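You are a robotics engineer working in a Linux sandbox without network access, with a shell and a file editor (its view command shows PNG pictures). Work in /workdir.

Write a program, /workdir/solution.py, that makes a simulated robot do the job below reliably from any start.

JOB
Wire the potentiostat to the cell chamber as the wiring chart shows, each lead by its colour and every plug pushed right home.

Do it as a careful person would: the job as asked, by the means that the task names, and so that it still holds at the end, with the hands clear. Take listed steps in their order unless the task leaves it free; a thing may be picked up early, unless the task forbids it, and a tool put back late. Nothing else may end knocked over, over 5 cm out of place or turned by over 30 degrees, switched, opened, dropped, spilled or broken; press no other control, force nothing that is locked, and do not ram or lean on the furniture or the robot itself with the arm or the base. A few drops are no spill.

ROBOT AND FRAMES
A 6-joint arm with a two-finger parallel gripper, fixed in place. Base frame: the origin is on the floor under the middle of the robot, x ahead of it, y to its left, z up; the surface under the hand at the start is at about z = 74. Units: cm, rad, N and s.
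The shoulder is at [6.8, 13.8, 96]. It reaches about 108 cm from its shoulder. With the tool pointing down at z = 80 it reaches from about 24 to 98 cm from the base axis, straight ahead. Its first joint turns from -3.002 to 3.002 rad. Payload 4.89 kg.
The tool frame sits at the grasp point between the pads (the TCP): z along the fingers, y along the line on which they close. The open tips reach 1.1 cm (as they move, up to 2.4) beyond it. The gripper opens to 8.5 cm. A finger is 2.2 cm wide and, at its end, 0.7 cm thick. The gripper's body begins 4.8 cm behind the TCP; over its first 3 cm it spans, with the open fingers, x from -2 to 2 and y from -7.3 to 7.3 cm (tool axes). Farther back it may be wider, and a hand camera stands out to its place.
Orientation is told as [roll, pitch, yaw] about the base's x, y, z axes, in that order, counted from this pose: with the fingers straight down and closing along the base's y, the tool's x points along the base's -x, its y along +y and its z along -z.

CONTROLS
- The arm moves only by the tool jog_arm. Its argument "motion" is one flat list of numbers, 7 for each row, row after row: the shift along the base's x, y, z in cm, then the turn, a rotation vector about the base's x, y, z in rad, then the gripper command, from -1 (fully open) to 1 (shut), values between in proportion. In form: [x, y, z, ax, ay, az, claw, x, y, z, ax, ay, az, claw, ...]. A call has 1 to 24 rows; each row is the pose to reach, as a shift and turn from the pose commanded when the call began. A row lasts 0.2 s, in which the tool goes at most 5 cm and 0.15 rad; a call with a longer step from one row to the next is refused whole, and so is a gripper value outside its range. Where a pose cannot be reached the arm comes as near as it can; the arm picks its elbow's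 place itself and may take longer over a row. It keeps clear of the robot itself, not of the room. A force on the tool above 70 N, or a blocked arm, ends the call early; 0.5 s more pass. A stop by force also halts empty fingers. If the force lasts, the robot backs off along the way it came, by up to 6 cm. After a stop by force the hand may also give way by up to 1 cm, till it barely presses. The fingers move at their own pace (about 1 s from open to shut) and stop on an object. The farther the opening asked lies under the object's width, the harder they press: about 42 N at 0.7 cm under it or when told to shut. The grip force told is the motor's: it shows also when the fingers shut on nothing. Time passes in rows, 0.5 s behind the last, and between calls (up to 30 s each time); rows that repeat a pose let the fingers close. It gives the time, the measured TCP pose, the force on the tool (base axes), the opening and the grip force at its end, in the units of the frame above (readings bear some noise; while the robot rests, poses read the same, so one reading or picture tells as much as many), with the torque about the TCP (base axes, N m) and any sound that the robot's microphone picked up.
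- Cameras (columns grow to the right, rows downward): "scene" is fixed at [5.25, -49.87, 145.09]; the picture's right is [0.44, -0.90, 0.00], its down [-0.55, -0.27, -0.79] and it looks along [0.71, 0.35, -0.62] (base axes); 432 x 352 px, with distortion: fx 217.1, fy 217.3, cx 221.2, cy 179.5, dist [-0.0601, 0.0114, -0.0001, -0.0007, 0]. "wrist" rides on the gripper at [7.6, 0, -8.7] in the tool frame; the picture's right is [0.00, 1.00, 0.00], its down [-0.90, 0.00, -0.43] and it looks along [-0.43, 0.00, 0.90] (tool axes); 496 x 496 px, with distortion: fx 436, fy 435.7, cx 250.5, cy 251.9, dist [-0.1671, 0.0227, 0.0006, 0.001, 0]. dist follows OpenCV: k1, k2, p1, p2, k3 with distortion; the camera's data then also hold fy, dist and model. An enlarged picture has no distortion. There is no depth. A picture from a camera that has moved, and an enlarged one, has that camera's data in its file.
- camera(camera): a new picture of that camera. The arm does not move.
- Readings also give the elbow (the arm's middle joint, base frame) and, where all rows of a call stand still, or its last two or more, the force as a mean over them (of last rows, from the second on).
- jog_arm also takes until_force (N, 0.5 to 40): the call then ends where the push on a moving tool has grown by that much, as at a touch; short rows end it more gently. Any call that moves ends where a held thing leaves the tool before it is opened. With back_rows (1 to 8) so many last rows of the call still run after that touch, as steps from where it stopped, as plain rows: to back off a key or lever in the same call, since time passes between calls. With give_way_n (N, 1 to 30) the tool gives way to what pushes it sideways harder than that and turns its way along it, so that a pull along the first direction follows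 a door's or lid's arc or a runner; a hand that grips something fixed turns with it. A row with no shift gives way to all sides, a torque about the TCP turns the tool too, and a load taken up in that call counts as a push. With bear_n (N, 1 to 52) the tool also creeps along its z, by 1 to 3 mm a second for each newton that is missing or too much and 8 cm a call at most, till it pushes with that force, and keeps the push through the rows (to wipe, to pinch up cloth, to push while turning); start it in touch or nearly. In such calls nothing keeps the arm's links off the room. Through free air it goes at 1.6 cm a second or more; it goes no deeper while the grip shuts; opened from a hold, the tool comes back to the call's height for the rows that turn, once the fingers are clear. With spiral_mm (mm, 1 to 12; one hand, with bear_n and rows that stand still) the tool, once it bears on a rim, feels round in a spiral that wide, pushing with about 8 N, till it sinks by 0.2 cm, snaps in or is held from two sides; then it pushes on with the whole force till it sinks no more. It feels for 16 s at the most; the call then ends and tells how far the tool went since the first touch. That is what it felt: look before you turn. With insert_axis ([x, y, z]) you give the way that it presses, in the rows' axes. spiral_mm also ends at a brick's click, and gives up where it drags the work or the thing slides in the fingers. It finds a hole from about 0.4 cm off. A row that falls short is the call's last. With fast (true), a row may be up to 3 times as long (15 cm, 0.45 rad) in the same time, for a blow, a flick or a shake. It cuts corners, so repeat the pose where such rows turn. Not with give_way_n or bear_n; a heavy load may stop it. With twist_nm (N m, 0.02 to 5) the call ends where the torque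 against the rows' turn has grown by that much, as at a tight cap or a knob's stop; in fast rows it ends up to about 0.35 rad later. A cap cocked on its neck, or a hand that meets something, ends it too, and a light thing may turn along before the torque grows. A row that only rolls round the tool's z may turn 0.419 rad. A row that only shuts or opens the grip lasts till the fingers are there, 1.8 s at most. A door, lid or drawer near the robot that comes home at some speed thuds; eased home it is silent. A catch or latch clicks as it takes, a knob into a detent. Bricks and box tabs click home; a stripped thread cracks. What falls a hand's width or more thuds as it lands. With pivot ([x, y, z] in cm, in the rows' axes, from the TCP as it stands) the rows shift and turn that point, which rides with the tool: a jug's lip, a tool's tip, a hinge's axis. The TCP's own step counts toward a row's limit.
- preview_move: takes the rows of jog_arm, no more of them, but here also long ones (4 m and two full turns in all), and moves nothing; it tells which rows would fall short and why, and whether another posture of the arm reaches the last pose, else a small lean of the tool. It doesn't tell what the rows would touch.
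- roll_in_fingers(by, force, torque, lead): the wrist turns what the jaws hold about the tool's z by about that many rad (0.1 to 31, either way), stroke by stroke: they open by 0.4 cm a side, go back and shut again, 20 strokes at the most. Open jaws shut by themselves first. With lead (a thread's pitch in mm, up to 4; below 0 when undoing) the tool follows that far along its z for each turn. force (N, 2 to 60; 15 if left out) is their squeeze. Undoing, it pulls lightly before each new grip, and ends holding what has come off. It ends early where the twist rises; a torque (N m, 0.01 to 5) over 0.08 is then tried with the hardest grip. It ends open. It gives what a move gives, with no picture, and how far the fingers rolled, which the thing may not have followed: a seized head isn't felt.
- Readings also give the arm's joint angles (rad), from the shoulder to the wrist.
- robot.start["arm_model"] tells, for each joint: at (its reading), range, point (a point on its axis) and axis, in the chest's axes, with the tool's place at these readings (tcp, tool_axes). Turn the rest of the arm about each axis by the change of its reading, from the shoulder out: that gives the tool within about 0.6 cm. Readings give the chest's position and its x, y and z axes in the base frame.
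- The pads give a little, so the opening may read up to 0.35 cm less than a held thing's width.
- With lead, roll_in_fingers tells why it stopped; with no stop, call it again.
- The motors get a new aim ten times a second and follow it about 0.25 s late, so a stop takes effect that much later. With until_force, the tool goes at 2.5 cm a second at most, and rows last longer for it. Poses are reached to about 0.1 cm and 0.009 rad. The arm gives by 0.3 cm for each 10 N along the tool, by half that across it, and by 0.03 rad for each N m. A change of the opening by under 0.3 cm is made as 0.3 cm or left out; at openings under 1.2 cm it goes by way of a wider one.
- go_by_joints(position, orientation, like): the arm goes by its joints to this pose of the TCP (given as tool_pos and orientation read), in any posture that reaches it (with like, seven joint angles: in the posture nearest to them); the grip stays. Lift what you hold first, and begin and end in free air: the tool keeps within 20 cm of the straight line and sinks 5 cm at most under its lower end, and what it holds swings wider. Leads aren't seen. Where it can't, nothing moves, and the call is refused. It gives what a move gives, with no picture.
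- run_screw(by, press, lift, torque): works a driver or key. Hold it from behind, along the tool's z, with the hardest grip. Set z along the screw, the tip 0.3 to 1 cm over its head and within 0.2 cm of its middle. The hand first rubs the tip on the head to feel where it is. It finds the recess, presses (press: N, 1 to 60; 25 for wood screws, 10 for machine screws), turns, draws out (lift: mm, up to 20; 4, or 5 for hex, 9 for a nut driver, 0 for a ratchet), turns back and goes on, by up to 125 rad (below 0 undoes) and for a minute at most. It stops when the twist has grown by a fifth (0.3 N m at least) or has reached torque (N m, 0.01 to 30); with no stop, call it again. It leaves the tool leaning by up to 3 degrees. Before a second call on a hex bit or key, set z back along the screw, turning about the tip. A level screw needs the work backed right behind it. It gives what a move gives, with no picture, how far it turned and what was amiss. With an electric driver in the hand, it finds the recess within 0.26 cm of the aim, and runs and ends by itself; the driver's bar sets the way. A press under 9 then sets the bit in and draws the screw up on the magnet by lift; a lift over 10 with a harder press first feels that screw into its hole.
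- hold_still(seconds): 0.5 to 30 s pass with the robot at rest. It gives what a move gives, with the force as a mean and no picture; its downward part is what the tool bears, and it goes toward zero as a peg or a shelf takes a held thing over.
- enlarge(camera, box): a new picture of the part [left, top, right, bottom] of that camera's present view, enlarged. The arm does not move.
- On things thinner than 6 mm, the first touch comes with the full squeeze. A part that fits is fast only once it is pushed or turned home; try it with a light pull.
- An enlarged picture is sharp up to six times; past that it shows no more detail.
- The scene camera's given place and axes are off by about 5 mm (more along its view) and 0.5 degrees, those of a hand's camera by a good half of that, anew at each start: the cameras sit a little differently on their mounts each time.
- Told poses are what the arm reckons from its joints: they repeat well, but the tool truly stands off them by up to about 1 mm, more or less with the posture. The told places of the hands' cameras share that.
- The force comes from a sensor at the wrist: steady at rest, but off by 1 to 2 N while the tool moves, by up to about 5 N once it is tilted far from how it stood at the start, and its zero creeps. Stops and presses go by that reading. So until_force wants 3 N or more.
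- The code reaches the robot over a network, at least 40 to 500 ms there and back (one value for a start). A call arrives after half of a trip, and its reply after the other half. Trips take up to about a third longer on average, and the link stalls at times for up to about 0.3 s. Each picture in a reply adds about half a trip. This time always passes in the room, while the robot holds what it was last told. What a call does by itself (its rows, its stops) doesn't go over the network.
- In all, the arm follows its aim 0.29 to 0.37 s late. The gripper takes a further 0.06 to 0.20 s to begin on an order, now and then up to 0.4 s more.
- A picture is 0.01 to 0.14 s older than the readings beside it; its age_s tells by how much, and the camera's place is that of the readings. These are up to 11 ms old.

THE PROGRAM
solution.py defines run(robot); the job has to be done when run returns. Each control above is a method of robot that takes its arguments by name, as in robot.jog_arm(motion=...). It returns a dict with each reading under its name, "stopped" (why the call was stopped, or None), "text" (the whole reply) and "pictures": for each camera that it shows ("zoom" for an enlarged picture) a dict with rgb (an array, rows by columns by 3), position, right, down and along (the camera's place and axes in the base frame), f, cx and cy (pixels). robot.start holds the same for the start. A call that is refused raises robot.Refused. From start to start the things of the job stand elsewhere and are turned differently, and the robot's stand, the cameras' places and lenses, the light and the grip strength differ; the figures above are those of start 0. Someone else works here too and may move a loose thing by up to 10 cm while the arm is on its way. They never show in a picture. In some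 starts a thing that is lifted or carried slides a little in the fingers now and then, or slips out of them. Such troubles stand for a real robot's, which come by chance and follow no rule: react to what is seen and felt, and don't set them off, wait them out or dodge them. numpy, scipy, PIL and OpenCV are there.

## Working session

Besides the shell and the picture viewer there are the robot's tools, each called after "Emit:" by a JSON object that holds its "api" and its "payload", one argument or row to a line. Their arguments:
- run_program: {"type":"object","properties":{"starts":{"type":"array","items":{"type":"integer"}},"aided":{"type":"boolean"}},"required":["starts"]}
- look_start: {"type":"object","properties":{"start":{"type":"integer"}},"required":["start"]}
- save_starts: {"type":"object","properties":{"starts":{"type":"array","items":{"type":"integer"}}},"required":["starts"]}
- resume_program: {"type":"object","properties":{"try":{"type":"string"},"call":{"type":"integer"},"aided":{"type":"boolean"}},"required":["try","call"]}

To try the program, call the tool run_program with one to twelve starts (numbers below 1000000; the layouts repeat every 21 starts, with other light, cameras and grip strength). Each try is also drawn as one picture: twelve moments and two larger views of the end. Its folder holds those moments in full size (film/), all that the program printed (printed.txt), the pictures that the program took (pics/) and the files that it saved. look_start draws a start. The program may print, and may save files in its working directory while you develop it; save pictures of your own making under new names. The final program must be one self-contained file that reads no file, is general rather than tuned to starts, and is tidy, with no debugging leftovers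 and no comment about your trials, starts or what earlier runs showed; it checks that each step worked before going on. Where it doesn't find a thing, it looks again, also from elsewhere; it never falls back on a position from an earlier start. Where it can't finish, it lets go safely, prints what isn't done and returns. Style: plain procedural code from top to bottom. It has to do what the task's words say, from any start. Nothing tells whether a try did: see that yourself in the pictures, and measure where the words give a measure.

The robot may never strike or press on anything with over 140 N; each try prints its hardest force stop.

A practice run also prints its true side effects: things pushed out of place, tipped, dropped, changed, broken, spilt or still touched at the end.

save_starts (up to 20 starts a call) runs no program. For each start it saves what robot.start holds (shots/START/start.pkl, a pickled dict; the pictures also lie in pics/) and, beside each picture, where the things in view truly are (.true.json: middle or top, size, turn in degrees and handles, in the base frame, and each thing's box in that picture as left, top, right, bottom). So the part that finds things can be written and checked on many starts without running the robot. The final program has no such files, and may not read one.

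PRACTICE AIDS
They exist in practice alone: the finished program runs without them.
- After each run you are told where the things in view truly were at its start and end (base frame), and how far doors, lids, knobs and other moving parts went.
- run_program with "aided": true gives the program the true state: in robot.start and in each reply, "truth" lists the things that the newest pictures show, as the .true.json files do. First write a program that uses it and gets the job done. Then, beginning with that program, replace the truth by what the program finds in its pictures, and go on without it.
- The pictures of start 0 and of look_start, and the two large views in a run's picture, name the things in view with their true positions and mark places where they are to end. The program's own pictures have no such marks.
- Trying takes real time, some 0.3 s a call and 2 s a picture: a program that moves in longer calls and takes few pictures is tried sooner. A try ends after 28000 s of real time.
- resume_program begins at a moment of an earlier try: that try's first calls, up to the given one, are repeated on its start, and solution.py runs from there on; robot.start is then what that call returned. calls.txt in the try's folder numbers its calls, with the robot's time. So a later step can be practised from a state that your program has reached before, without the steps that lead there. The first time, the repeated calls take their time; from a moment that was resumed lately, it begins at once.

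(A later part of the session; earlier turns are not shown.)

```bash
cd /workdir; ls runs/003_start0 runs/003_start0/pics runs/003_start0/film; cat runs/003_start0/calls.txt | cut -c1-200; cut -c1-400 runs/003_start0/printed.txt
```

```text
runs/003_start0:
calls.txt
film
film.png
pics
printed.txt
solution.py

runs/003_start0/film:
00_0s.png
01_0s.png
02_7s.png
03_7s.png
04_7s.png
05_7s.png
06_12s.png
07_12s.png
08_12s.png
09_12s.png
10_12s.png
11_12s.png

runs/003_start0/pics:
000_scene.json
000_scene.png
000_wrist.json
000_wrist.png
002_zoom.json
002_zoom.png
003_zoom.json
003_zoom.png
004_zoom.json
004_zoom.png
006_zoom.json
006_zoom.png
009_zoom.json
009_zoom.png
012_wrist.json
012_wrist.png
1 1.9 s jog_arm
2 2.1 s enlarge
3 2.2 s enlarge
4 2.4 s enlarge
5 4.5 s jog_arm
6 4.6 s enlarge
7 7.0 s jog_arm
8 7.1 s enlarge
9 8.3 s hold_still
10 8.4 s preview_move
11 8.5 s camera
12 12.3 s go_by_joints
/workdir/runs/003_start0 ['Refused', '__class__', '__delattr__', '__dict__', '__dir__', '__doc__', '__eq__', '__firstlineno__', '__format__', '__ge__', '__getattr__', '__getattribute__', '__getstate__', '__gt__', '__hash__', '__init__', '__init_subclass__', '__le__', '__lt__', '__module__', '__ne__', '__new__', '__reduce__', '__reduce_ex__', '__repr__', '__setattr__', '__sizeof__', '__static_attri
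--- move [52. 17. 84.] [0, -0.6, 0] 2.0066919326782227
clock: 1.9
tool_pos: [52.01, 16.97, 84.01]
orientation: [0.002, -0.599, -0.003]
force: [-0.8, -0.1, 0.8]
torque: [0.01, -0.01, 0.01]
gripper_width: 8.52
grasp_force: 0.1
joint angles: [0.108, 0.349, 0.0, 2.503, 3.449, 1.634, 0.093]
elbow: [20.39, 2.31, 135.89]
joints allow a turn about the tool's z of: [2.967, -3.142]
chest position: [-0.01, 0.02, 95.99]
chest axes: [[1.0, 0.0, -0.0001], [0.0, 1.0, -0.0001], [0.0001, 0.0001, 1.0]]
['stopped', 'text', 'clock', 'tool_pos', 'orientation', 'force', 'torque', 'gripper_width', 'grasp_force', 'joint angles', 'elbow', "joints allow a turn about the tool's z of", 'chest position', 'chest axes', 'truth', 'pictures'] []
0.87 times; it has an f, cx and cy of its own 1.4821603298187256 (496, 496, 3) {'position': array([40.8 , 16.98, 86.88]), 'right': array([0.0046, 1.    , 0.0013]), 'down': array([ 0.5019, -0.0034,  0.8649]), 'along': array([ 0.8649, -0.0033, -0.5019]), 'f': 379.6, 'cx': 251.8, 'cy': 253.1, 'age_s': 0.042}
2.43 times; it has an f, cx and cy of its own (496, 496, 3) {'position': array([40.8 , 16.99, 86.87]), 'right': array([0.0041, 1.    , 0.0016]), 'down': array([ 0.5016, -0.0035,  0.8651]), 'along': array([ 0.8651, -0.0028, -0.5016]), 'f': 1060.3, 'cx': 249.4, 'cy': 252.8, 'age_s': 0.046}
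1.19 times; it has an f, cx and cy of its own (496, 496, 3) {'position': array([40.8 , 16.98, 86.87]), 'right': array([0.0039, 1.    , 0.0017]), 'down': array([ 0.5015, -0.0035,  0.8651]), 'along': array([ 0.8651, -0.0025, -0.5015]), 'f': 519.2, 'cx': 248.9, 'cy': 250.4, 'age_s': 0.037}
--- move [52. -7. 84.] [0, -0.6, 0] 1.8686563968658447
clock: 4.5
tool_pos: [51.95, -7.01, 84.0]
orientation: [0.003, -0.602, -0.002]
force: [-1.1, 0.2, 0.2]
torque: [-0.03, -0.08, -0.03]
gripper_width: 8.52
grasp_force: 0.0
joint angles: [-0.634, 0.269, 0.0, 2.613, 3.386, 1.227, -0.543]
elbow: [15.5, -6.09, 137.01]
joints allow a turn about the tool's z of: [3.491, -2.443]
chest position: [-0.01, 0.01, 95.99]
chest axes: [[1.0, -0.0001, 0.0], [0.0001, 1.0, 0.0], [0.0, 0.0, 1.0]]
['stopped', 'text', 'clock', 'tool_pos', 'orientation', 'force', 'torque', 'gripper_width', 'grasp_force', 'joint angles', 'elbow', "joints allow a turn about the tool's z of", 'chest position', 'chest axes', 'truth', 'pictures'] []
--- move [52. 21. 80.] [0, 0, 0] 2.4060235023498535
clock: 7.0
tool_pos: [51.96, 21.0, 80.01]
orientation: [-0.004, 0.003, -0.002]
force: [0.4, -0.7, 0.2]
torque: [0.1, 0.03, 0.0]
gripper_width: 2.16
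grasp_force: 0.1
joint angles: [0.161, 0.37, 0.0, 2.129, 2.494, 1.574, 0.162]
elbow: [20.99, 3.2, 135.6]
joints allow a turn about the tool's z of: [2.793, -3.142]
chest position: [-0.01, 0.01, 95.99]
chest axes: [[1.0, 0.0001, 0.0], [-0.0001, 1.0, 0.0], [0.0, 0.0, 1.0]]
['stopped', 'text', 'clock', 'tool_pos', 'orientation', 'force', 'torque', 'gripper_width', 'grasp_force', 'joint angles', 'elbow', "joints allow a turn about the tool's z of", 'chest position', 'chest axes', 'truth', 'pictures'] []
clock: 8.3
tool_pos: [51.95, 21.0, 80.01]
orientation: [-0.002, 0.002, -0.002]
force: [0.5, -1.0, 0.3]
mean force: [0.43, -0.87, 0.22]
torque: [0.14, 0.06, 0.0]
gripper_width: 2.16
grasp_force: 0.1
joint angles: [0.161, 0.368, 0.0, 2.131, 2.498, 1.573, 0.162]
elbow: [21.0, 3.11, 135.6]
chest position: [-0.01, 0.01, 95.99]
chest axes: [[1.0, 0.0, 0.0], [0.0, 1.0, 0.0], [0.0, 0.0, 1.0]] 1.0829014778137207
{'stopped': None, 'text': 'would fall short: row 3 (row 3: joint 6 at its end (1 is at the shoulder); short by 0.1 cm and 0.681 rad; another posture of the arm reaches the last pose)', 'would fall short': 'row 3 (row 3: joint 6 at its end (1 is at the shoulder); short by 0.1 cm and 0.681 rad; another posture of the arm reaches the last pose)', 'truth': [{'name': 'yellow lead', 'centre': [58.1, 58.
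taken 1.1539881229400635
clock: 12.3
tool_pos: [49.99, 20.01, 94.96]
orientation: [0.002, 0.002, 2.496]
force: [0.1, -0.1, 0.0]
torque: [0.01, 0.02, 0.0]
gripper_width: 2.16
grasp_force: 0.1
joint angles: [0.147, 0.056, 0.0, 2.03, 2.084, 1.574, -2.349]
elbow: [8.21, 0.99, 138.41]
chest position: [-0.01, 0.01, 95.99]
chest axes: [[1.0, 0.0, 0.0], [0.0, 1.0, 0.0], [0.0, 0.0, 1.0]] 6.116065979003906
```

View /workdir/runs/003_start0/film.png

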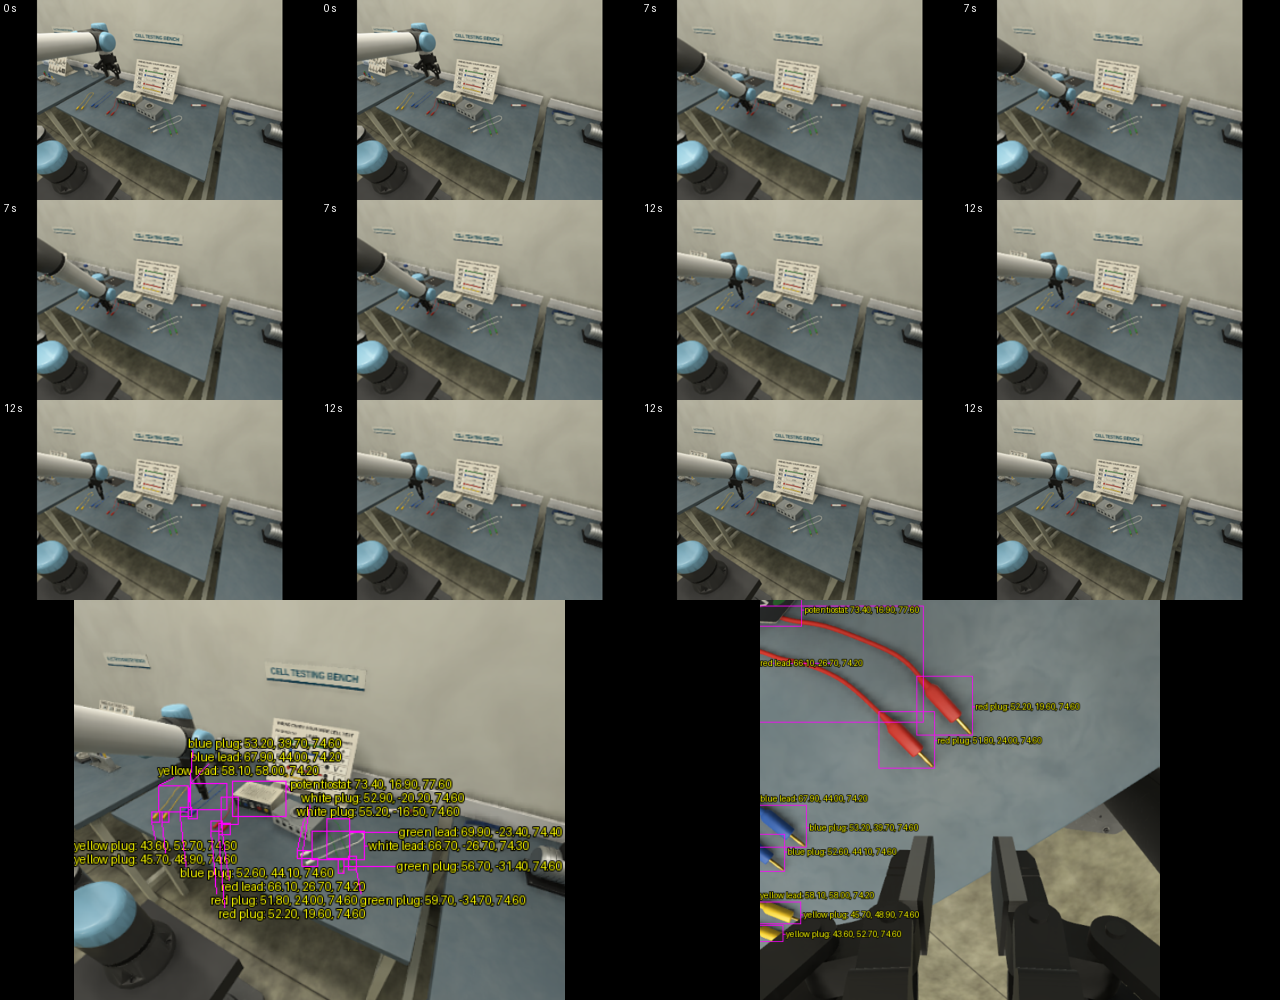

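```bash
cd /workdir; cat > mont.py <<'EOF'
import sys
from PIL import Image, ImageDraw
def mont(files,out,cols=3,scale=1.0,labels=None):
    ims=[Image.open(f).convert('RGB') if isinstance(f,str) else Image.fromarray(f) for f in files]
    w=int(max(i.width for i in ims)*scale);h=int(max(i.height for i in ims)*scale)
    rows=(len(ims)+cols-1)//cols
    M=Image.new('RGB',(w*min(cols,len(ims)),h*rows))
    d=ImageDraw.Draw(M)
    for k,i in enumerate(ims):
        if scale!=1: i=i.resize((int(i.width*scale),int(i.height*scale)),Image.LANCZOS)
        M.paste(i,((k%cols)*w,(k//cols)*h))
        t=labels[k] if labels else (files[k].split('/')[-1] if isinstance(files[k],str) else str(k))
        d.text(((k%cols)*w+3,(k//cols)*h+3),t,fill=(255,255,0))
    M.save(out)
if __name__=='__main__':
    mont(sys.argv[4:],sys.argv[1],int(sys.argv[2]),float(sys.argv[3]))
EOF
python3 mont.py tmp/a.png 3 1 runs/003_start0/pics/*zoom.png runs/003_start0/pics/012_wrist.png; cat runs/003_start0/pics/002_zoom.json
```

```text
{"position": [40.8, 16.98, 86.88], "right": [0.0046, 1.0, 0.0013], "down": [0.5019, -0.0034, 0.8649], "along": [0.8649, -0.0033, -0.5019], "f": 379.6, "cx": 251.8, "cy": 253.1, "age_s": 0.042}
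```

View /workdir/tmp/a.png

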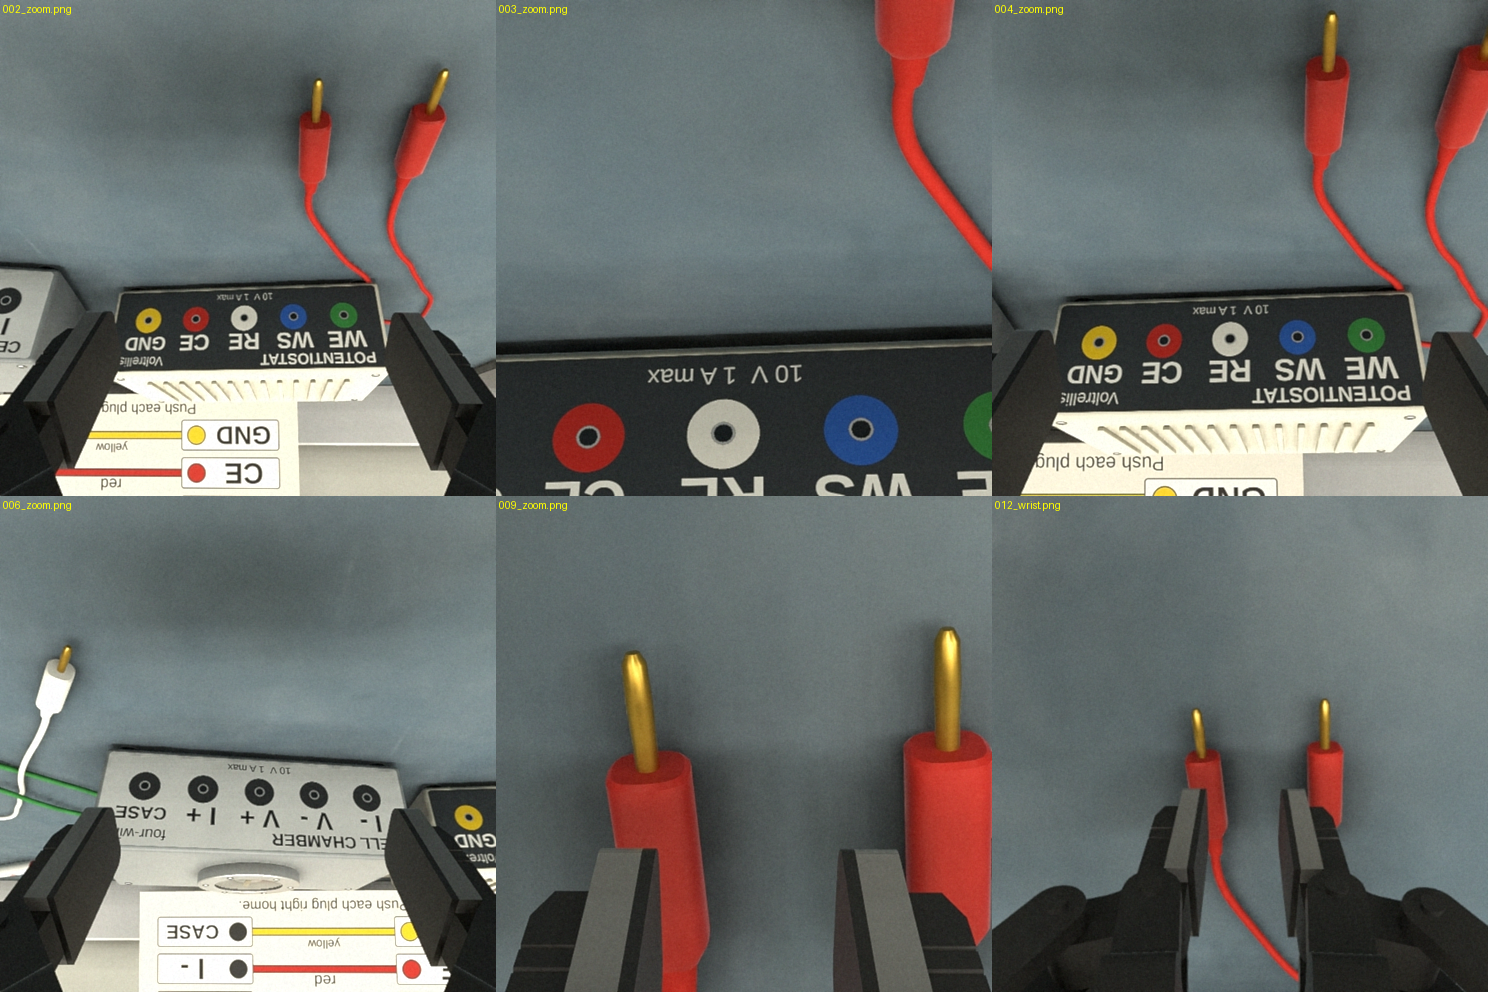

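```bash
cd /workdir; cat > dev.py <<'EOF'
import json, numpy as np, cv2, glob, pickle
from PIL import Image
def load(path):
    j=json.load(open(path.replace('.png','.json')))
    p={k:(np.array(v) if isinstance(v,list) else v) for k,v in j.items()}
    p['rgb']=np.array(Image.open(path).convert('RGB'))
    return p
def axes(p): return np.array([p['right'],p['down'],p['along']])
def ray(p,uv):
    uv=np.array(uv,float).reshape(-1,2)
    K=np.array([[p['f'],0,p['cx']],[0,p.get('fy',p['f']),p['cy']],[0,0,1]])
    n=cv2.undistortPoints(uv.reshape(-1,1,2),K,np.array(p.get('dist',np.zeros(5)),float)).reshape(-1,2)
    return np.c_[n,np.ones(len(n))]@axes(p)
def onplane(p,uv,o,n):
    d=ray(p,uv); t=((np.array(o)-p['position'])@n)/(d@n)
    return p['position']+d*t[:,None]
EOF
python3 -c "
from dev import *
p=load('runs/003_start0/pics/004_zoom.png')
a=np.radians(5); n=np.array([np.cos(a),np.sin(a),0]); l=np.array([-n[1],n[0],0]); c=np.array([73.4,16.9,74])
P=onplane(p,[[374,334],[305,336],[238,338],[171,340],[107,342],[420,293],[68,304],[431,405],[61,412]],c-6*n,n)
print(np.c_[(P-c)@l,P[:,2]-74].round(2))
for s in (1,18):
  print([t for t in json.load(open(f'shots/{s}/pics/000_scene.true.json'))['things'] if 'cell' in t['name'] or 'pot' in t['name']])
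"
python3 -c "
from PIL import Image
im=Image.open('/workdir/shots/18/pics/000_scene.png').crop((120,120,340,280)).resize((1100,800),Image.BICUBIC); im.save('/workdir/tmp/a.png')"
```

```text
[[ 7.16  2.94]
 [ 3.53  2.92]
 [-0.07  2.9 ]
 [-3.75  2.88]
 [-7.34  2.87]
 [ 9.92  0.67]
 [-9.98  0.47]
 [ 9.46  6.69]
 [-9.26  6.61]]
[{'name': 'cell chamber', 'centre': [71.9, 2.6, 77.9], 'size': [20.0, 11.0, 7.8], 'yaw': -99.0, 'tilt': 0, 'foot_top_z': [74.0, 81.8], 'box': [206, 101, 256, 144]}]
[{'name': 'cell chamber', 'centre': [60.2, 17.6, 77.9], 'size': [20.0, 11.0, 7.8], 'yaw': -96.0, 'tilt': 0, 'foot_top_z': [74.0, 81.8], 'box': [228, 175, 285, 224]}]
```

View /workdir/tmp/a.png

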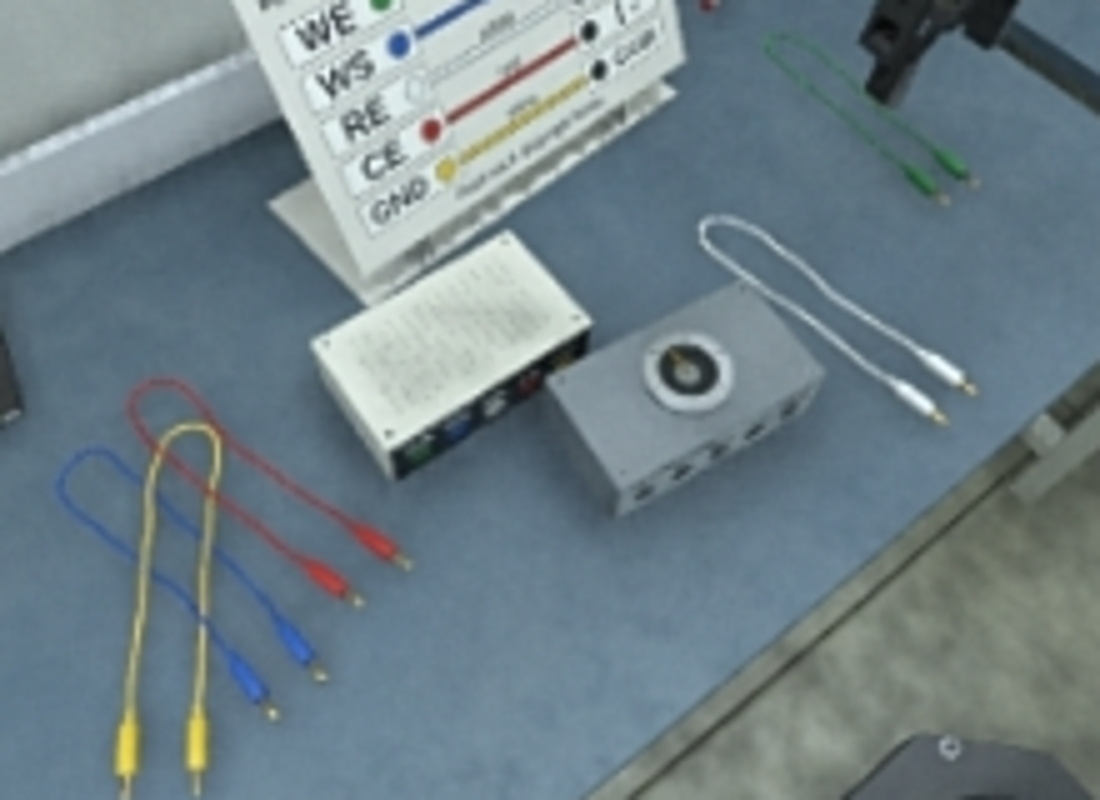

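```bash
cd /workdir; python3 -c "
from dev import *
p=load('runs/003_start0/pics/009_zoom.png')
P=onplane(p,[[137,157],[150,272],[111,283],[195,272],[214,445],[451,132],[451,251],[409,250],[439,200],[465,200]],[0,0,74.6],np.array([0,0,1.]))
print(P.round(2))
"
cat > lib0.py <<'EOF'
import numpy as np, time, pickle, os
from scipy.spatial.transform import Rotation as Rot
R0=np.diag([-1.,1,-1])
def rot(o): return Rot.from_euler('xyz',o).as_matrix()@R0
class S: pass
def show(r,tag=''):
    S.r=r
    print(tag,'t',r['clock'],r['tool_pos'],r['orientation'],'F',r['force'],'T',r['torque'],'w',r['gripper_width'],r['grasp_force'],'q7',r['joint angles'][6],'STOP',r['stopped'], {k:v for k,v in r.items() if k not in ('stopped', 'text', 'clock', 'tool_pos', 'orientation', 'force', 'torque', 'gripper_width', 'grasp_force', 'joint angles', 'elbow', "joints allow a turn about the tool's z of", 'chest position', 'chest axes', 'truth', 'pictures','arm_model')})
def claw(w): return float(np.clip(1-2*w/8.52,-1,1))
def jog(robot,rows,tag='',**kw):
    r=robot.jog_arm(motion=[float(x) for x in np.ravel(rows)],**kw); show(r,tag); return r
def move(robot,p,o,c,step=4.5,tag='move',**kw):
    """o: roll,pitch,yaw with yaw unwrapped"""
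    p=np.array(p,float); o=np.array(o,float)
    while True:
        r=S.r
        p0=np.array(r['tool_pos']); o0=np.array(r['orientation']); q=r['joint angles']
        o0[2]+=2*np.pi*np.round((q[0]-q[6]-o0[2])/(2*np.pi))
        d=p-p0
        n=int(max(1,np.ceil(np.linalg.norm(d)/step),np.ceil(np.linalg.norm(o-o0)/0.14)))
        m=min(n,20)
        rows=[list(d*i/n)+list(Rot.from_matrix(rot(o0+(o-o0)*i/n)@rot(o0).T).as_rotvec())+[c] for i in range(1,m+1)]
        r=jog(robot,rows,tag,**kw)
        if m==n or r['stopped']: return r
def zoom(robot,box,cam='wrist'):
    r=robot.enlarge(camera=cam,box=[int(b) for b in box]); S.truth=r.get('truth'); return r['pictures']['zoom']
EOF
cat > solution.py <<'EOF'
import sys; sys.path.insert(0,'/workdir')
from lib0 import *
def run(robot):
    show(robot.start)
    a=np.radians(185); u=np.array([np.cos(a),np.sin(a),0]); c=np.array([52.2,19.6,74.6])
    g=c-1.0*u
    yaw=np.radians(182)
    move(robot,[g[0],g[1],82],[0,0,yaw],claw(2.6))
    zoom(robot,[150,200,350,400])
    move(robot,[g[0],g[1],77.2],[0,0,yaw],claw(2.6))
    move(robot,[g[0],g[1],75.9],[0,0,yaw],claw(2.6),step=0.1,until_force=4)
    jog(robot,[[0,0,0.25,0,0,0,claw(2.6)]])
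    zoom(robot,[170,280,330,440])
    jog(robot,[[0,0,0,0,0,0,1]],'close')
    zoom(robot,[170,280,330,440])
    move(robot,[g[0],g[1],84],[0,0,yaw],1)
    zoom(robot,[170,280,330,440])
    a=np.radians(5); n=np.array([np.cos(a),np.sin(a),0]); l=np.array([-n[1],n[0],0]); b=np.array([73.4,16.9,74])
    s=b-6*n-3.6*l+[0,0,2.95]
    p=s-8*n+[0,0,1.9]
    move(robot,p+[0,0,5],[0,0,a],1)
    robot.camera(camera='wrist'); zoom(robot,[100,140,260,260],'scene')
    move(robot,s-5*n+[0,0,1.9],[0,0,a],1)
    robot.camera(camera='wrist'); zoom(robot,[170,310,330,470]);zoom(robot,[140,150,220,230],'scene')
EOF
```

```text
[[49.53 19.36 74.6 ]
 [51.34 19.46 74.6 ]
 [51.53 18.87 74.6 ]
 [51.35 20.13 74.6 ]
 [54.46 20.36 74.6 ]
 [49.17 23.77 74.6 ]
 [51.01 23.92 74.6 ]
 [50.99 23.3  74.6 ]
 [50.19 23.68 74.6 ]
 [50.19 24.05 74.6 ]]
```

Emit:
{"api": "run_program", "payload": {
  "starts": [0],
  "aided": true
}}

```text
start 0: the program ran to its end; ended at 23 s after 19 calls; force stops 0; side effects: ps red lead b is still touched; picture: runs/004_start0/film.png
truly, at the start (base frame, cm): yellow lead middle [58.1, 58.0, 74.2]; yellow plug middle [43.6, 52.7, 74.6], turned -62.0 degrees; yellow plug middle [45.7, 48.9, 74.6], turned -62.0 degrees; blue lead middle [67.9, 44.0, 74.2]; blue plug middle [52.6, 44.1, 74.6], turned -82.0 degrees; blue plug middle [53.2, 39.7, 74.6], turned -82.0 degrees; red lead middle [66.1, 26.7, 74.2]; red plug middle [51.8, 24.0, 74.6], turned -85.0 degrees; red plug middle [52.2, 19.6, 74.6], turned -85.0 degrees; white lead middle [66.7, -26.7, 74.3]; white plug middle [55.2, -16.5, 74.6], turned -124.0 degrees; white plug middle [52.9, -20.2, 74.6], turned -122.0 degrees; green lead middle [69.9, -23.4, 74.4]; green plug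 middle [56.7, -31.4, 74.6], turned -50.0 degrees; green plug middle [59.7, -34.7, 74.6], turned -48.0 degrees; potentiostat middle [73.4, 16.9, 77.6], turned -85.0 degrees
truly, at the end (base frame, cm): yellow lead middle [58.1, 58.0, 74.2]; yellow plug middle [43.6, 52.7, 74.6], turned -62.0 degrees; yellow plug middle [45.7, 48.9, 74.6], turned -62.0 degrees; blue lead middle [67.9, 44.0, 74.2]; blue plug middle [52.6, 44.1, 74.6], turned -82.0 degrees; blue plug middle [53.2, 39.7, 74.6], turned -82.0 degrees; red lead middle [60.1, 19.3, 74.5]; red plug middle [42.5, 20.5, 74.6], turned -108.0 degrees; red plug middle [63.7, 12.6, 76.9], turned 95.0 degrees; white lead middle [66.7, -26.7, 74.3]; white plug middle [55.2, -16.5, 74.6], turned -124.0 degrees; white plug middle [52.9, -20.2, 74.6], turned -122.0 degrees; green lead middle [69.9, -23.4, 74.4]; green plug middle [56.7, -31.4, 74.6], turned -50.0 degrees; green plug middle [59.7, -34.7, 74.6], turned -48.0 degrees; potentiostat middle [73.4, 16.9, 77.6], turned -85.0 degrees
 t 0.0 [55.1, 10.38, 109.66] [0.0, -0.002, 0.0] F [0.0, 0.0, 0.0] T [0.0, 0.0, 0.0] w 8.52 0.1 q7 -0.063 STOP None {}
move t 4.7 [53.41, 18.38, 85.61] [0.0, 0.005, 2.765] F [0.2, -0.3, 0.5] T [0.03, 0.04, 0.01] w 2.6 0.1 q7 -2.66 STOP None {}
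move t 6.2 [53.27, 19.75, 81.97] [-0.002, -0.003, -3.108] F [0.7, -0.5, 0.6] T [0.08, 0.08, 0.0] w 2.6 0.1 q7 -3.044 STOP None {}
move t 7.6 [53.13, 19.68, 77.23] [-0.002, -0.003, -3.108] F [0.2, 0.2, 0.4] T [-0.02, 0.03, 0.02] w 2.6 0.0 q7 -3.046 STOP None {}
move t 10.4 [53.22, 19.75, 76.41] [0.005, 0.002, -3.109] F [0.2, -0.3, 0.7] T [0.06, 0.01, 0.02] w 2.6 0.1 q7 -3.04 STOP stopped in row 11: the force on the tool changed by as much as was asked; the commanded pose now lies on the row's line, as far along as the tool got {'stopped in row 11': "the force on the tool changed by as much as was asked; the commanded pose now lies on the row's line, as far along as the tool got"}
 t 11.4 [53.23, 19.73, 76.61] [0.005, 0.002, -3.109] F [0.3, -0.1, 0.2] T [0.0, 0.04, 0.02] w 2.6 0.0 q7 -3.04 STOP None {}
close t 13.0 [53.23, 19.73, 76.61] [0.005, 0.002, -3.109] F [0.3, -0.1, 0.4] T [0.01, 0.04, 0.02] w 1.23 41.9 q7 -3.04 STOP None {'mean force': [0.29, -0.14, 0.25]}
move t 14.3 [53.18, 19.73, 84.0] [-0.002, -0.003, -3.108] F [0.6, 0.0, -0.8] T [0.07, 0.01, 0.01] w 1.23 41.8 q7 -3.046 STOP None {}
move t 19.3 [58.88, 13.0, 83.9] [0.002, 0.002, 0.492] F [0.5, 0.1, 0.2] T [0.01, 0.06, 0.01] w 1.23 42.4 q7 -0.499 STOP None {}
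move t 20.7 [59.83, 12.08, 83.87] [0.002, 0.002, 0.089] F [0.1, -0.1, 0.4] T [0.01, 0.0, 0.0] w 1.23 41.9 q7 -0.115 STOP None {}
move t 22.3 [62.73, 12.43, 78.82] [-0.004, -0.005, 0.082] F [0.6, -0.3, 0.4] T [0.04, 0.09, 0.02] w 1.23 41.6 q7 -0.098 STOP None {}
```

```bash
cd /workdir; python3 mont.py tmp/a.png 3 1 $(ls runs/004_start0/pics/*.png | grep -v 000_)
```

```text
(no output)
```

View /workdir/tmp/a.png

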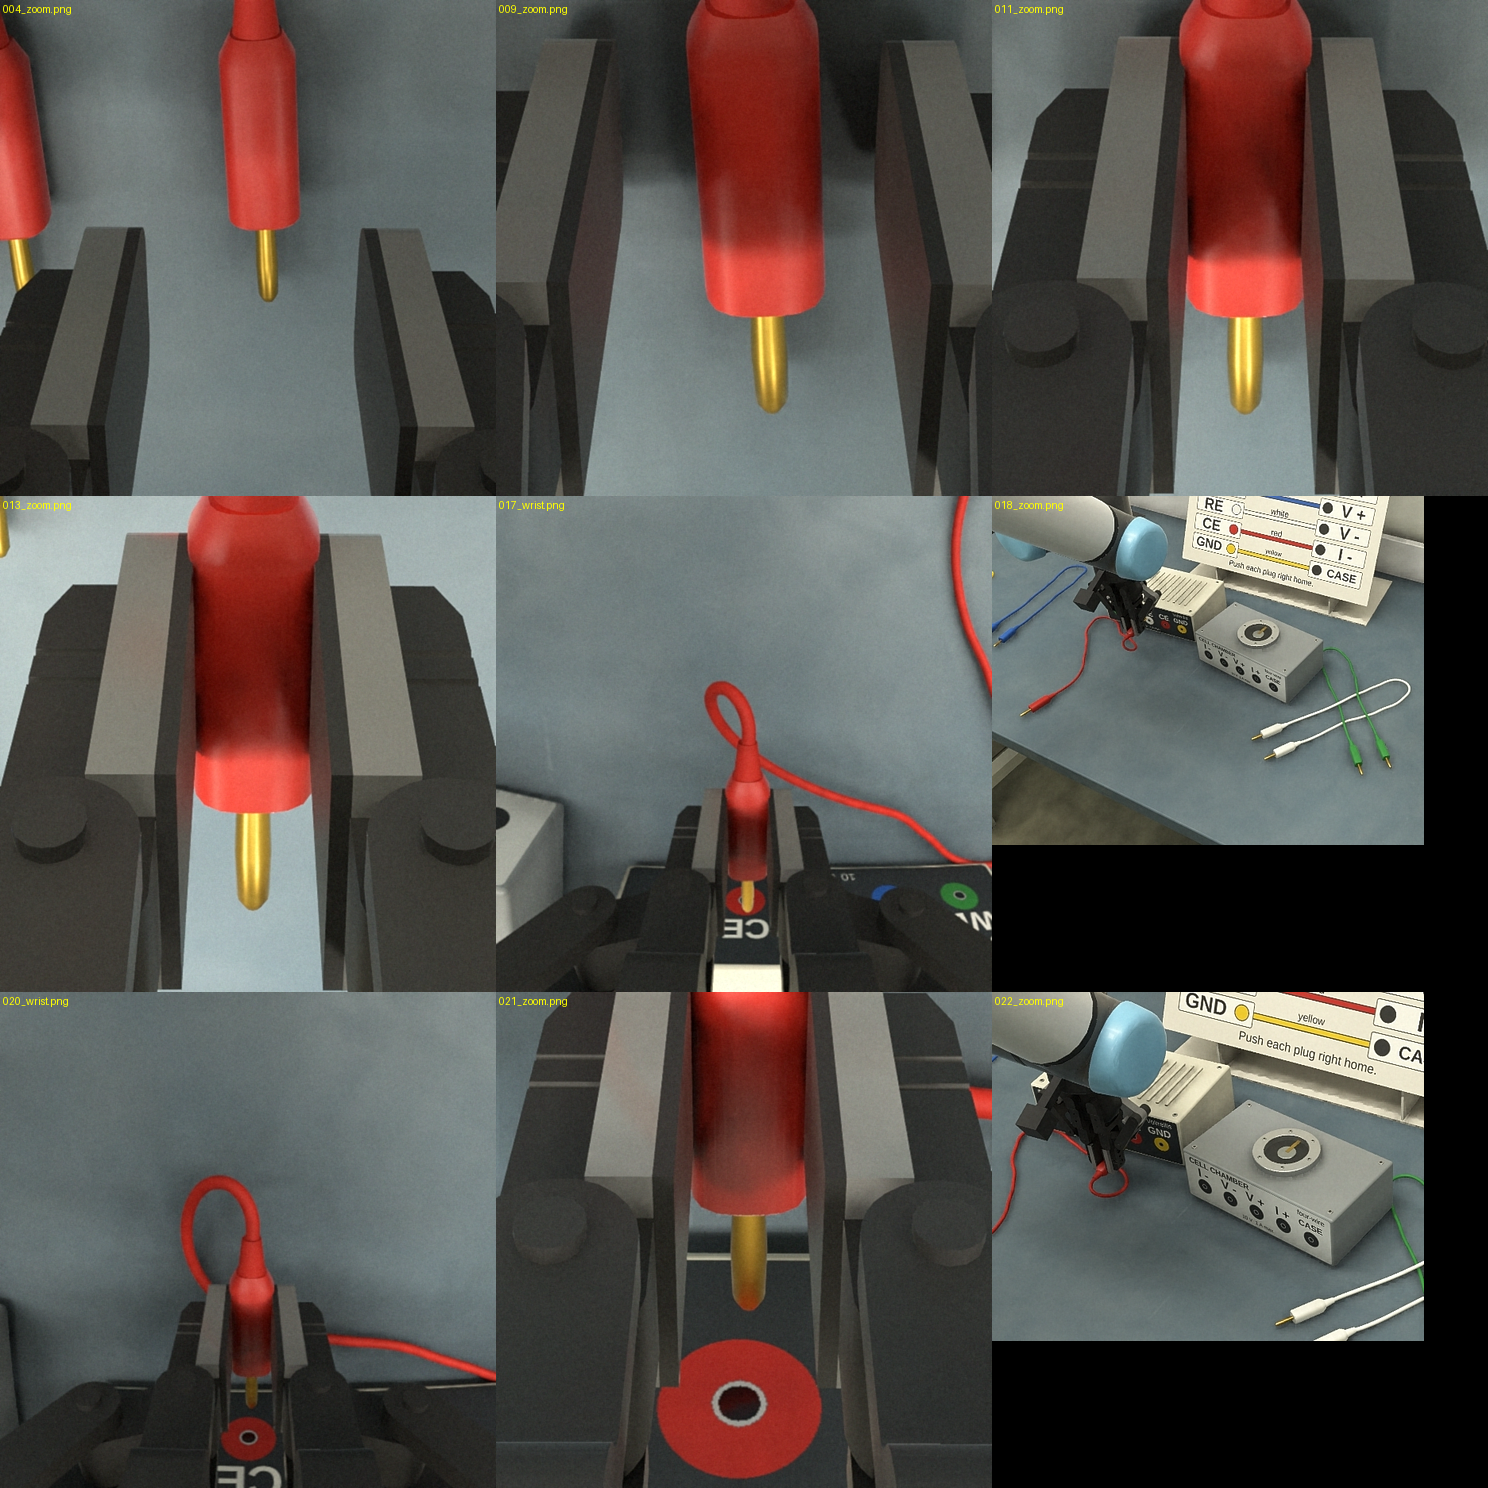

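```bash
cd /workdir; cat > solution.py <<'EOF'
import sys; sys.path.insert(0,'/workdir')
from lib0 import *
def run(robot):
    show(robot.hold_still(seconds=0.5))
    a=np.radians(5); n=np.array([np.cos(a),np.sin(a),0]); l=np.array([-n[1],n[0],0])
    jog(robot,[list(0.8*n-0.08*l)+[0,0,0,1]])
    zoom(robot,[200,370,300,470])
    for i in range(16):
        r=jog(robot,[list(0.2*n)+[0,0,0,1]]*3)
        print([ (t['name'],t['centre'],t['yaw'],t['tilt']) for t in r['truth'] if t['name'] in('red plug','potentiostat')])
        if abs(r['force'][0])>38: break
    zoom(robot,[170,310,330,470])
    jog(robot,[[0,0,0,0,0,0,claw(2.4)]])
    zoom(robot,[170,310,330,470])
    jog(robot,[[0,0,3,0,0,0,claw(2.4)],[0,0,6,0,0,0,claw(2.4)]])
    robot.camera(camera='wrist')
    zoom(robot,[140,150,220,230],'scene')
EOF
```

```text
(no output)
```

Emit:
{"api": "resume_program", "payload": {
  "try": "runs/004_start0",
  "call": 19,
  "aided": true
}}

```text
start 0: the program ran to its end; ended at 51 s after 25 calls; force stops 0; side effects: none; picture: runs/005_start0/film.png
truly, at the start (base frame, cm): yellow lead middle [58.1, 58.0, 74.2]; yellow plug middle [43.6, 52.7, 74.6], turned -62.0 degrees; yellow plug middle [45.7, 48.9, 74.6], turned -62.0 degrees; blue lead middle [67.9, 44.0, 74.2]; blue plug middle [52.6, 44.1, 74.6], turned -82.0 degrees; blue plug middle [53.2, 39.7, 74.6], turned -82.0 degrees; red lead middle [66.1, 26.7, 74.2]; red plug middle [51.8, 24.0, 74.6], turned -85.0 degrees; red plug middle [52.2, 19.6, 74.6], turned -85.0 degrees; white lead middle [66.7, -26.7, 74.3]; white plug middle [55.2, -16.5, 74.6], turned -124.0 degrees; white plug middle [52.9, -20.2, 74.6], turned -122.0 degrees; green lead middle [69.9, -23.4, 74.4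]; green plug middle [56.7, -31.4, 74.6], turned -50.0 degrees; green plug middle [59.7, -34.7, 74.6], turned -48.0 degrees; potentiostat middle [73.4, 16.9, 77.6], turned -85.0 degrees
truly, at the end (base frame, cm): yellow lead middle [58.1, 58.0, 74.2]; yellow plug middle [43.6, 52.7, 74.6], turned -62.0 degrees; yellow plug middle [45.7, 48.9, 74.6], turned -62.0 degrees; blue lead middle [67.9, 44.0, 74.2]; blue plug middle [52.6, 44.1, 74.6], turned -82.0 degrees; blue plug middle [53.2, 39.7, 74.6], turned -82.0 degrees; red lead middle [61.1, 18.9, 74.5]; red plug middle [42.3, 20.5, 74.6], turned -112.0 degrees; red plug middle [67.0, 12.7, 77.0], turned 95.0 degrees; white lead middle [66.7, -26.7, 74.3]; white plug middle [55.2, -16.5, 74.6], turned -124.0 degrees; white plug middle [52.9, -20.2, 74.6], turned -122.0 degrees; green lead middle [69.9, -23.4, 74.4]; green plug middle [56.7, -31.4, 74.6], turned -50.0 degrees; green plug middle [59.7, -34.7, 74.6], turned -48.0 degrees; potentiostat middle [73.4, 16.9, 77.6], turned -85.0 degrees
, 77.0], 95.0, 90), ('potentiostat', [73.4, 16.9, 77.6], -85.0, 0)]
 t 39.0 [65.43, 12.55, 78.96] [-0.004, -0.005, 0.082] F [-6.0, -0.8, 4.2] T [0.04, -0.04, 0.02] w 1.23 41.3 q7 -0.094 STOP None {'mean force': [-5.77, -0.96, 4.21]}
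[('red plug', [42.3, 20.5, 74.6], -111.0, 90), ('red plug', [66.4, 12.7, 77.0], 95.0, 90), ('potentiostat', [73.4, 16.9, 77.6], -85.0, 0)]
 t 40.4 [65.51, 12.6, 78.96] [-0.005, -0.002, 0.082] F [-9.2, -1.8, 5.0] T [0.0, 0.03, -0.01] w 1.23 42.2 q7 -0.093 STOP None {'mean force': [-9.18, -1.88, 4.87]}
[('red plug', [42.3, 20.5, 74.6], -111.0, 90), ('red plug', [66.5, 12.7, 77.0], 95.0, 90), ('potentiostat', [73.4, 16.9, 77.6], -85.0, 0)]
 t 41.8 [65.6, 12.61, 78.97] [-0.005, 0.002, 0.08] F [-12.1, -3.3, 5.4] T [0.02, 0.06, -0.03] w 1.23 41.7 q7 -0.091 STOP None {'mean force': [-12.06, -3.1, 5.36]}
[('red plug', [42.3, 20.5, 74.6], -111.0, 90), ('red plug', [66.5, 12.7, 77.0], 95.0, 90), ('potentiostat', [73.4, 16.9, 77.6], -85.0, 0)]
 t 43.2 [65.93, 12.61, 78.96] [-0.005, -0.002, 0.082] F [-8.0, -1.8, 4.1] T [0.04, 0.02, -0.01] w 1.23 41.6 q7 -0.093 STOP None {'mean force': [-8.89, -1.84, 4.24], 'heard': 'snap'}
[('red plug', [42.3, 20.5, 74.6], -112.0, 90), ('red plug', [66.9, 12.7, 77.0], 95.0, 90), ('potentiostat', [73.4, 16.9, 77.6], -85.0, 0)]
 t 44.6 [66.03, 12.63, 78.96] [-0.005, 0.0, 0.08] F [-10.2, -3.0, 4.7] T [-0.02, 0.08, -0.01] w 1.23 41.8 q7 -0.091 STOP None {'mean force': [-9.95, -2.88, 4.62]}
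[('red plug', [42.3, 20.5, 74.6], -112.0, 90), ('red plug', [67.0, 12.7, 77.0], 95.0, 90), ('potentiostat', [73.4, 16.9, 77.6], -85.0, 0)]
 t 46.0 [66.05, 12.63, 78.97] [-0.005, 0.005, 0.082] F [-18.4, -2.7, 6.2] T [-0.01, 0.09, 0.02] w 1.23 42.2 q7 -0.093 STOP None {'mean force': [-17.71, -2.88, 6.25]}
[('red plug', [42.3, 20.5, 74.6], -112.0, 90), ('red plug', [67.0, 12.7, 77.0], 95.0, 90), ('potentiostat', [73.4, 16.9, 77.6], -85.0, 0)]
 t 47.4 [66.05, 12.63, 78.98] [-0.005, 0.007, 0.082] F [-21.5, -4.2, 6.8] T [0.01, 0.13, 0.02] w 1.23 41.8 q7 -0.093 STOP None {'mean force': [-21.35, -3.98, 6.73]}
[('red plug', [42.3, 20.5, 74.6], -112.0, 90), ('red plug', [67.0, 12.7, 77.0], 95.0, 90), ('potentiostat', [73.4, 16.9, 77.6], -85.0, 0)]
 t 49.5 [66.05, 12.63, 78.98] [-0.007, 0.005, 0.082] F [-0.1, -0.3, 0.0] T [0.04, -0.01, 0.0] w 2.44 0.0 q7 -0.093 STOP None {'mean force': [-0.26, -0.36, -0.04]}
 t 50.9 [66.72, 12.74, 84.86] [-0.004, -0.003, 0.082] F [0.0, -0.2, 0.1] T [0.03, 0.01, -0.01] w 2.44 0.1 q7 -0.093 STOP None {}
```

```bash
cd /workdir; cut -c1-220 runs/005_start0/printed.txt | grep -v '^\['; python3 mont.py tmp/a.png 3 1 $(ls runs/005_start0/pics/*.png | tail -5)
```

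```text
 t 24.0 [62.71, 12.42, 78.83] [-0.003, -0.005, 0.082] F [0.5, -0.4, 0.4] T [0.04, 0.08, 0.01] w 1.23 41.6 q7 -0.098 STOP None {'mean force': [0.47, -0.33, 0.44]}
 t 24.9 [63.54, 12.38, 78.81] [-0.003, -0.005, 0.082] F [0.1, -0.3, 0.1] T [0.02, 0.03, 0.0] w 1.23 41.9 q7 -0.098 STOP None {}
 t 26.5 [63.75, 12.4, 78.83] [-0.003, -0.005, 0.082] F [-0.1, -0.3, 0.0] T [0.02, -0.01, 0.01] w 1.23 41.6 q7 -0.098 STOP None {'mean force': [-0.1, -0.25, 0.04]}
 t 27.9 [63.97, 12.4, 78.82] [-0.003, -0.005, 0.082] F [0.1, -0.5, 0.3] T [0.04, 0.03, 0.02] w 1.23 41.3 q7 -0.098 STOP None {'mean force': [0.01, -0.28, 0.35]}
 t 29.3 [64.14, 12.49, 78.81] [-0.003, -0.005, 0.082] F [-0.3, -0.7, 0.2] T [0.09, -0.04, 0.0] w 1.23 41.8 q7 -0.096 STOP None {'mean force': [-0.18, -0.57, 0.17]}
 t 30.6 [64.32, 12.48, 78.85] [-0.005, -0.005, 0.082] F [-1.4, -0.9, 1.0] T [0.03, 0.0, -0.02] w 1.23 41.3 q7 -0.096 STOP None {'mean force': [-1.24, -0.74, 0.9]}
 t 32.0 [64.36, 12.48, 78.89] [-0.003, 0.0, 0.082] F [-7.5, -0.9, 2.4] T [0.03, 0.03, 0.01] w 1.23 41.9 q7 -0.096 STOP None {'mean force': [-7.12, -0.94, 2.41]}
 t 33.4 [64.36, 12.49, 78.89] [-0.005, 0.0, 0.082] F [-11.8, -2.1, 4.8] T [0.02, 0.06, -0.04] w 1.23 42.4 q7 -0.094 STOP None {'mean force': [-11.85, -2.08, 4.74]}
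 t 34.8 [64.38, 12.48, 78.91] [-0.005, 0.007, 0.082] F [-18.8, -2.7, 6.5] T [0.01, 0.16, -0.03] w 1.23 41.5 q7 -0.094 STOP None {'mean force': [-18.79, -2.67, 6.49]}
 t 36.3 [64.39, 12.48, 78.93] [-0.005, 0.012, 0.082] F [-24.7, -2.9, 8.4] T [-0.01, 0.25, -0.03] w 1.23 41.5 q7 -0.094 STOP None {'mean force': [-24.42, -3.05, 8.1]}
 t 37.7 [65.33, 12.57, 78.95] [-0.005, -0.007, 0.082] F [-2.0, -0.9, 2.8] T [0.04, -0.09, 0.0] w 1.23 41.5 q7 -0.094 STOP None {'mean force': [-2.74, -1.34, 3.12]}
 t 39.0 [65.43, 12.55, 78.96] [-0.004, -0.005, 0.082] F [-6.0, -0.8, 4.2] T [0.04, -0.04, 0.02] w 1.23 41.3 q7 -0.094 STOP None {'mean force': [-5.77, -0.96, 4.21]}
 t 40.4 [65.51, 12.6, 78.96] [-0.005, -0.002, 0.082] F [-9.2, -1.8, 5.0] T [0.0, 0.03, -0.01] w 1.23 42.2 q7 -0.093 STOP None {'mean force': [-9.18, -1.88, 4.87]}
 t 41.8 [65.6, 12.61, 78.97] [-0.005, 0.002, 0.08] F [-12.1, -3.3, 5.4] T [0.02, 0.06, -0.03] w 1.23 41.7 q7 -0.091 STOP None {'mean force': [-12.06, -3.1, 5.36]}
 t 43.2 [65.93, 12.61, 78.96] [-0.005, -0.002, 0.082] F [-8.0, -1.8, 4.1] T [0.04, 0.02, -0.01] w 1.23 41.6 q7 -0.093 STOP None {'mean force': [-8.89, -1.84, 4.24], 'heard': 'snap'}
 t 44.6 [66.03, 12.63, 78.96] [-0.005, 0.0, 0.08] F [-10.2, -3.0, 4.7] T [-0.02, 0.08, -0.01] w 1.23 41.8 q7 -0.091 STOP None {'mean force': [-9.95, -2.88, 4.62]}
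 t 46.0 [66.05, 12.63, 78.97] [-0.005, 0.005, 0.082] F [-18.4, -2.7, 6.2] T [-0.01, 0.09, 0.02] w 1.23 42.2 q7 -0.093 STOP None {'mean force': [-17.71, -2.88, 6.25]}
 t 47.4 [66.05, 12.63, 78.98] [-0.005, 0.007, 0.082] F [-21.5, -4.2, 6.8] T [0.01, 0.13, 0.02] w 1.23 41.8 q7 -0.093 STOP None {'mean force': [-21.35, -3.98, 6.73]}
 t 49.5 [66.05, 12.63, 78.98] [-0.007, 0.005, 0.082] F [-0.1, -0.3, 0.0] T [0.04, -0.01, 0.0] w 2.44 0.0 q7 -0.093 STOP None {'mean force': [-0.26, -0.36, -0.04]}
 t 50.9 [66.72, 12.74, 84.86] [-0.004, -0.003, 0.082] F [0.0, -0.2, 0.1] T [0.03, 0.01, -0.01] w 2.44 0.1 q7 -0.093 STOP None {}
```

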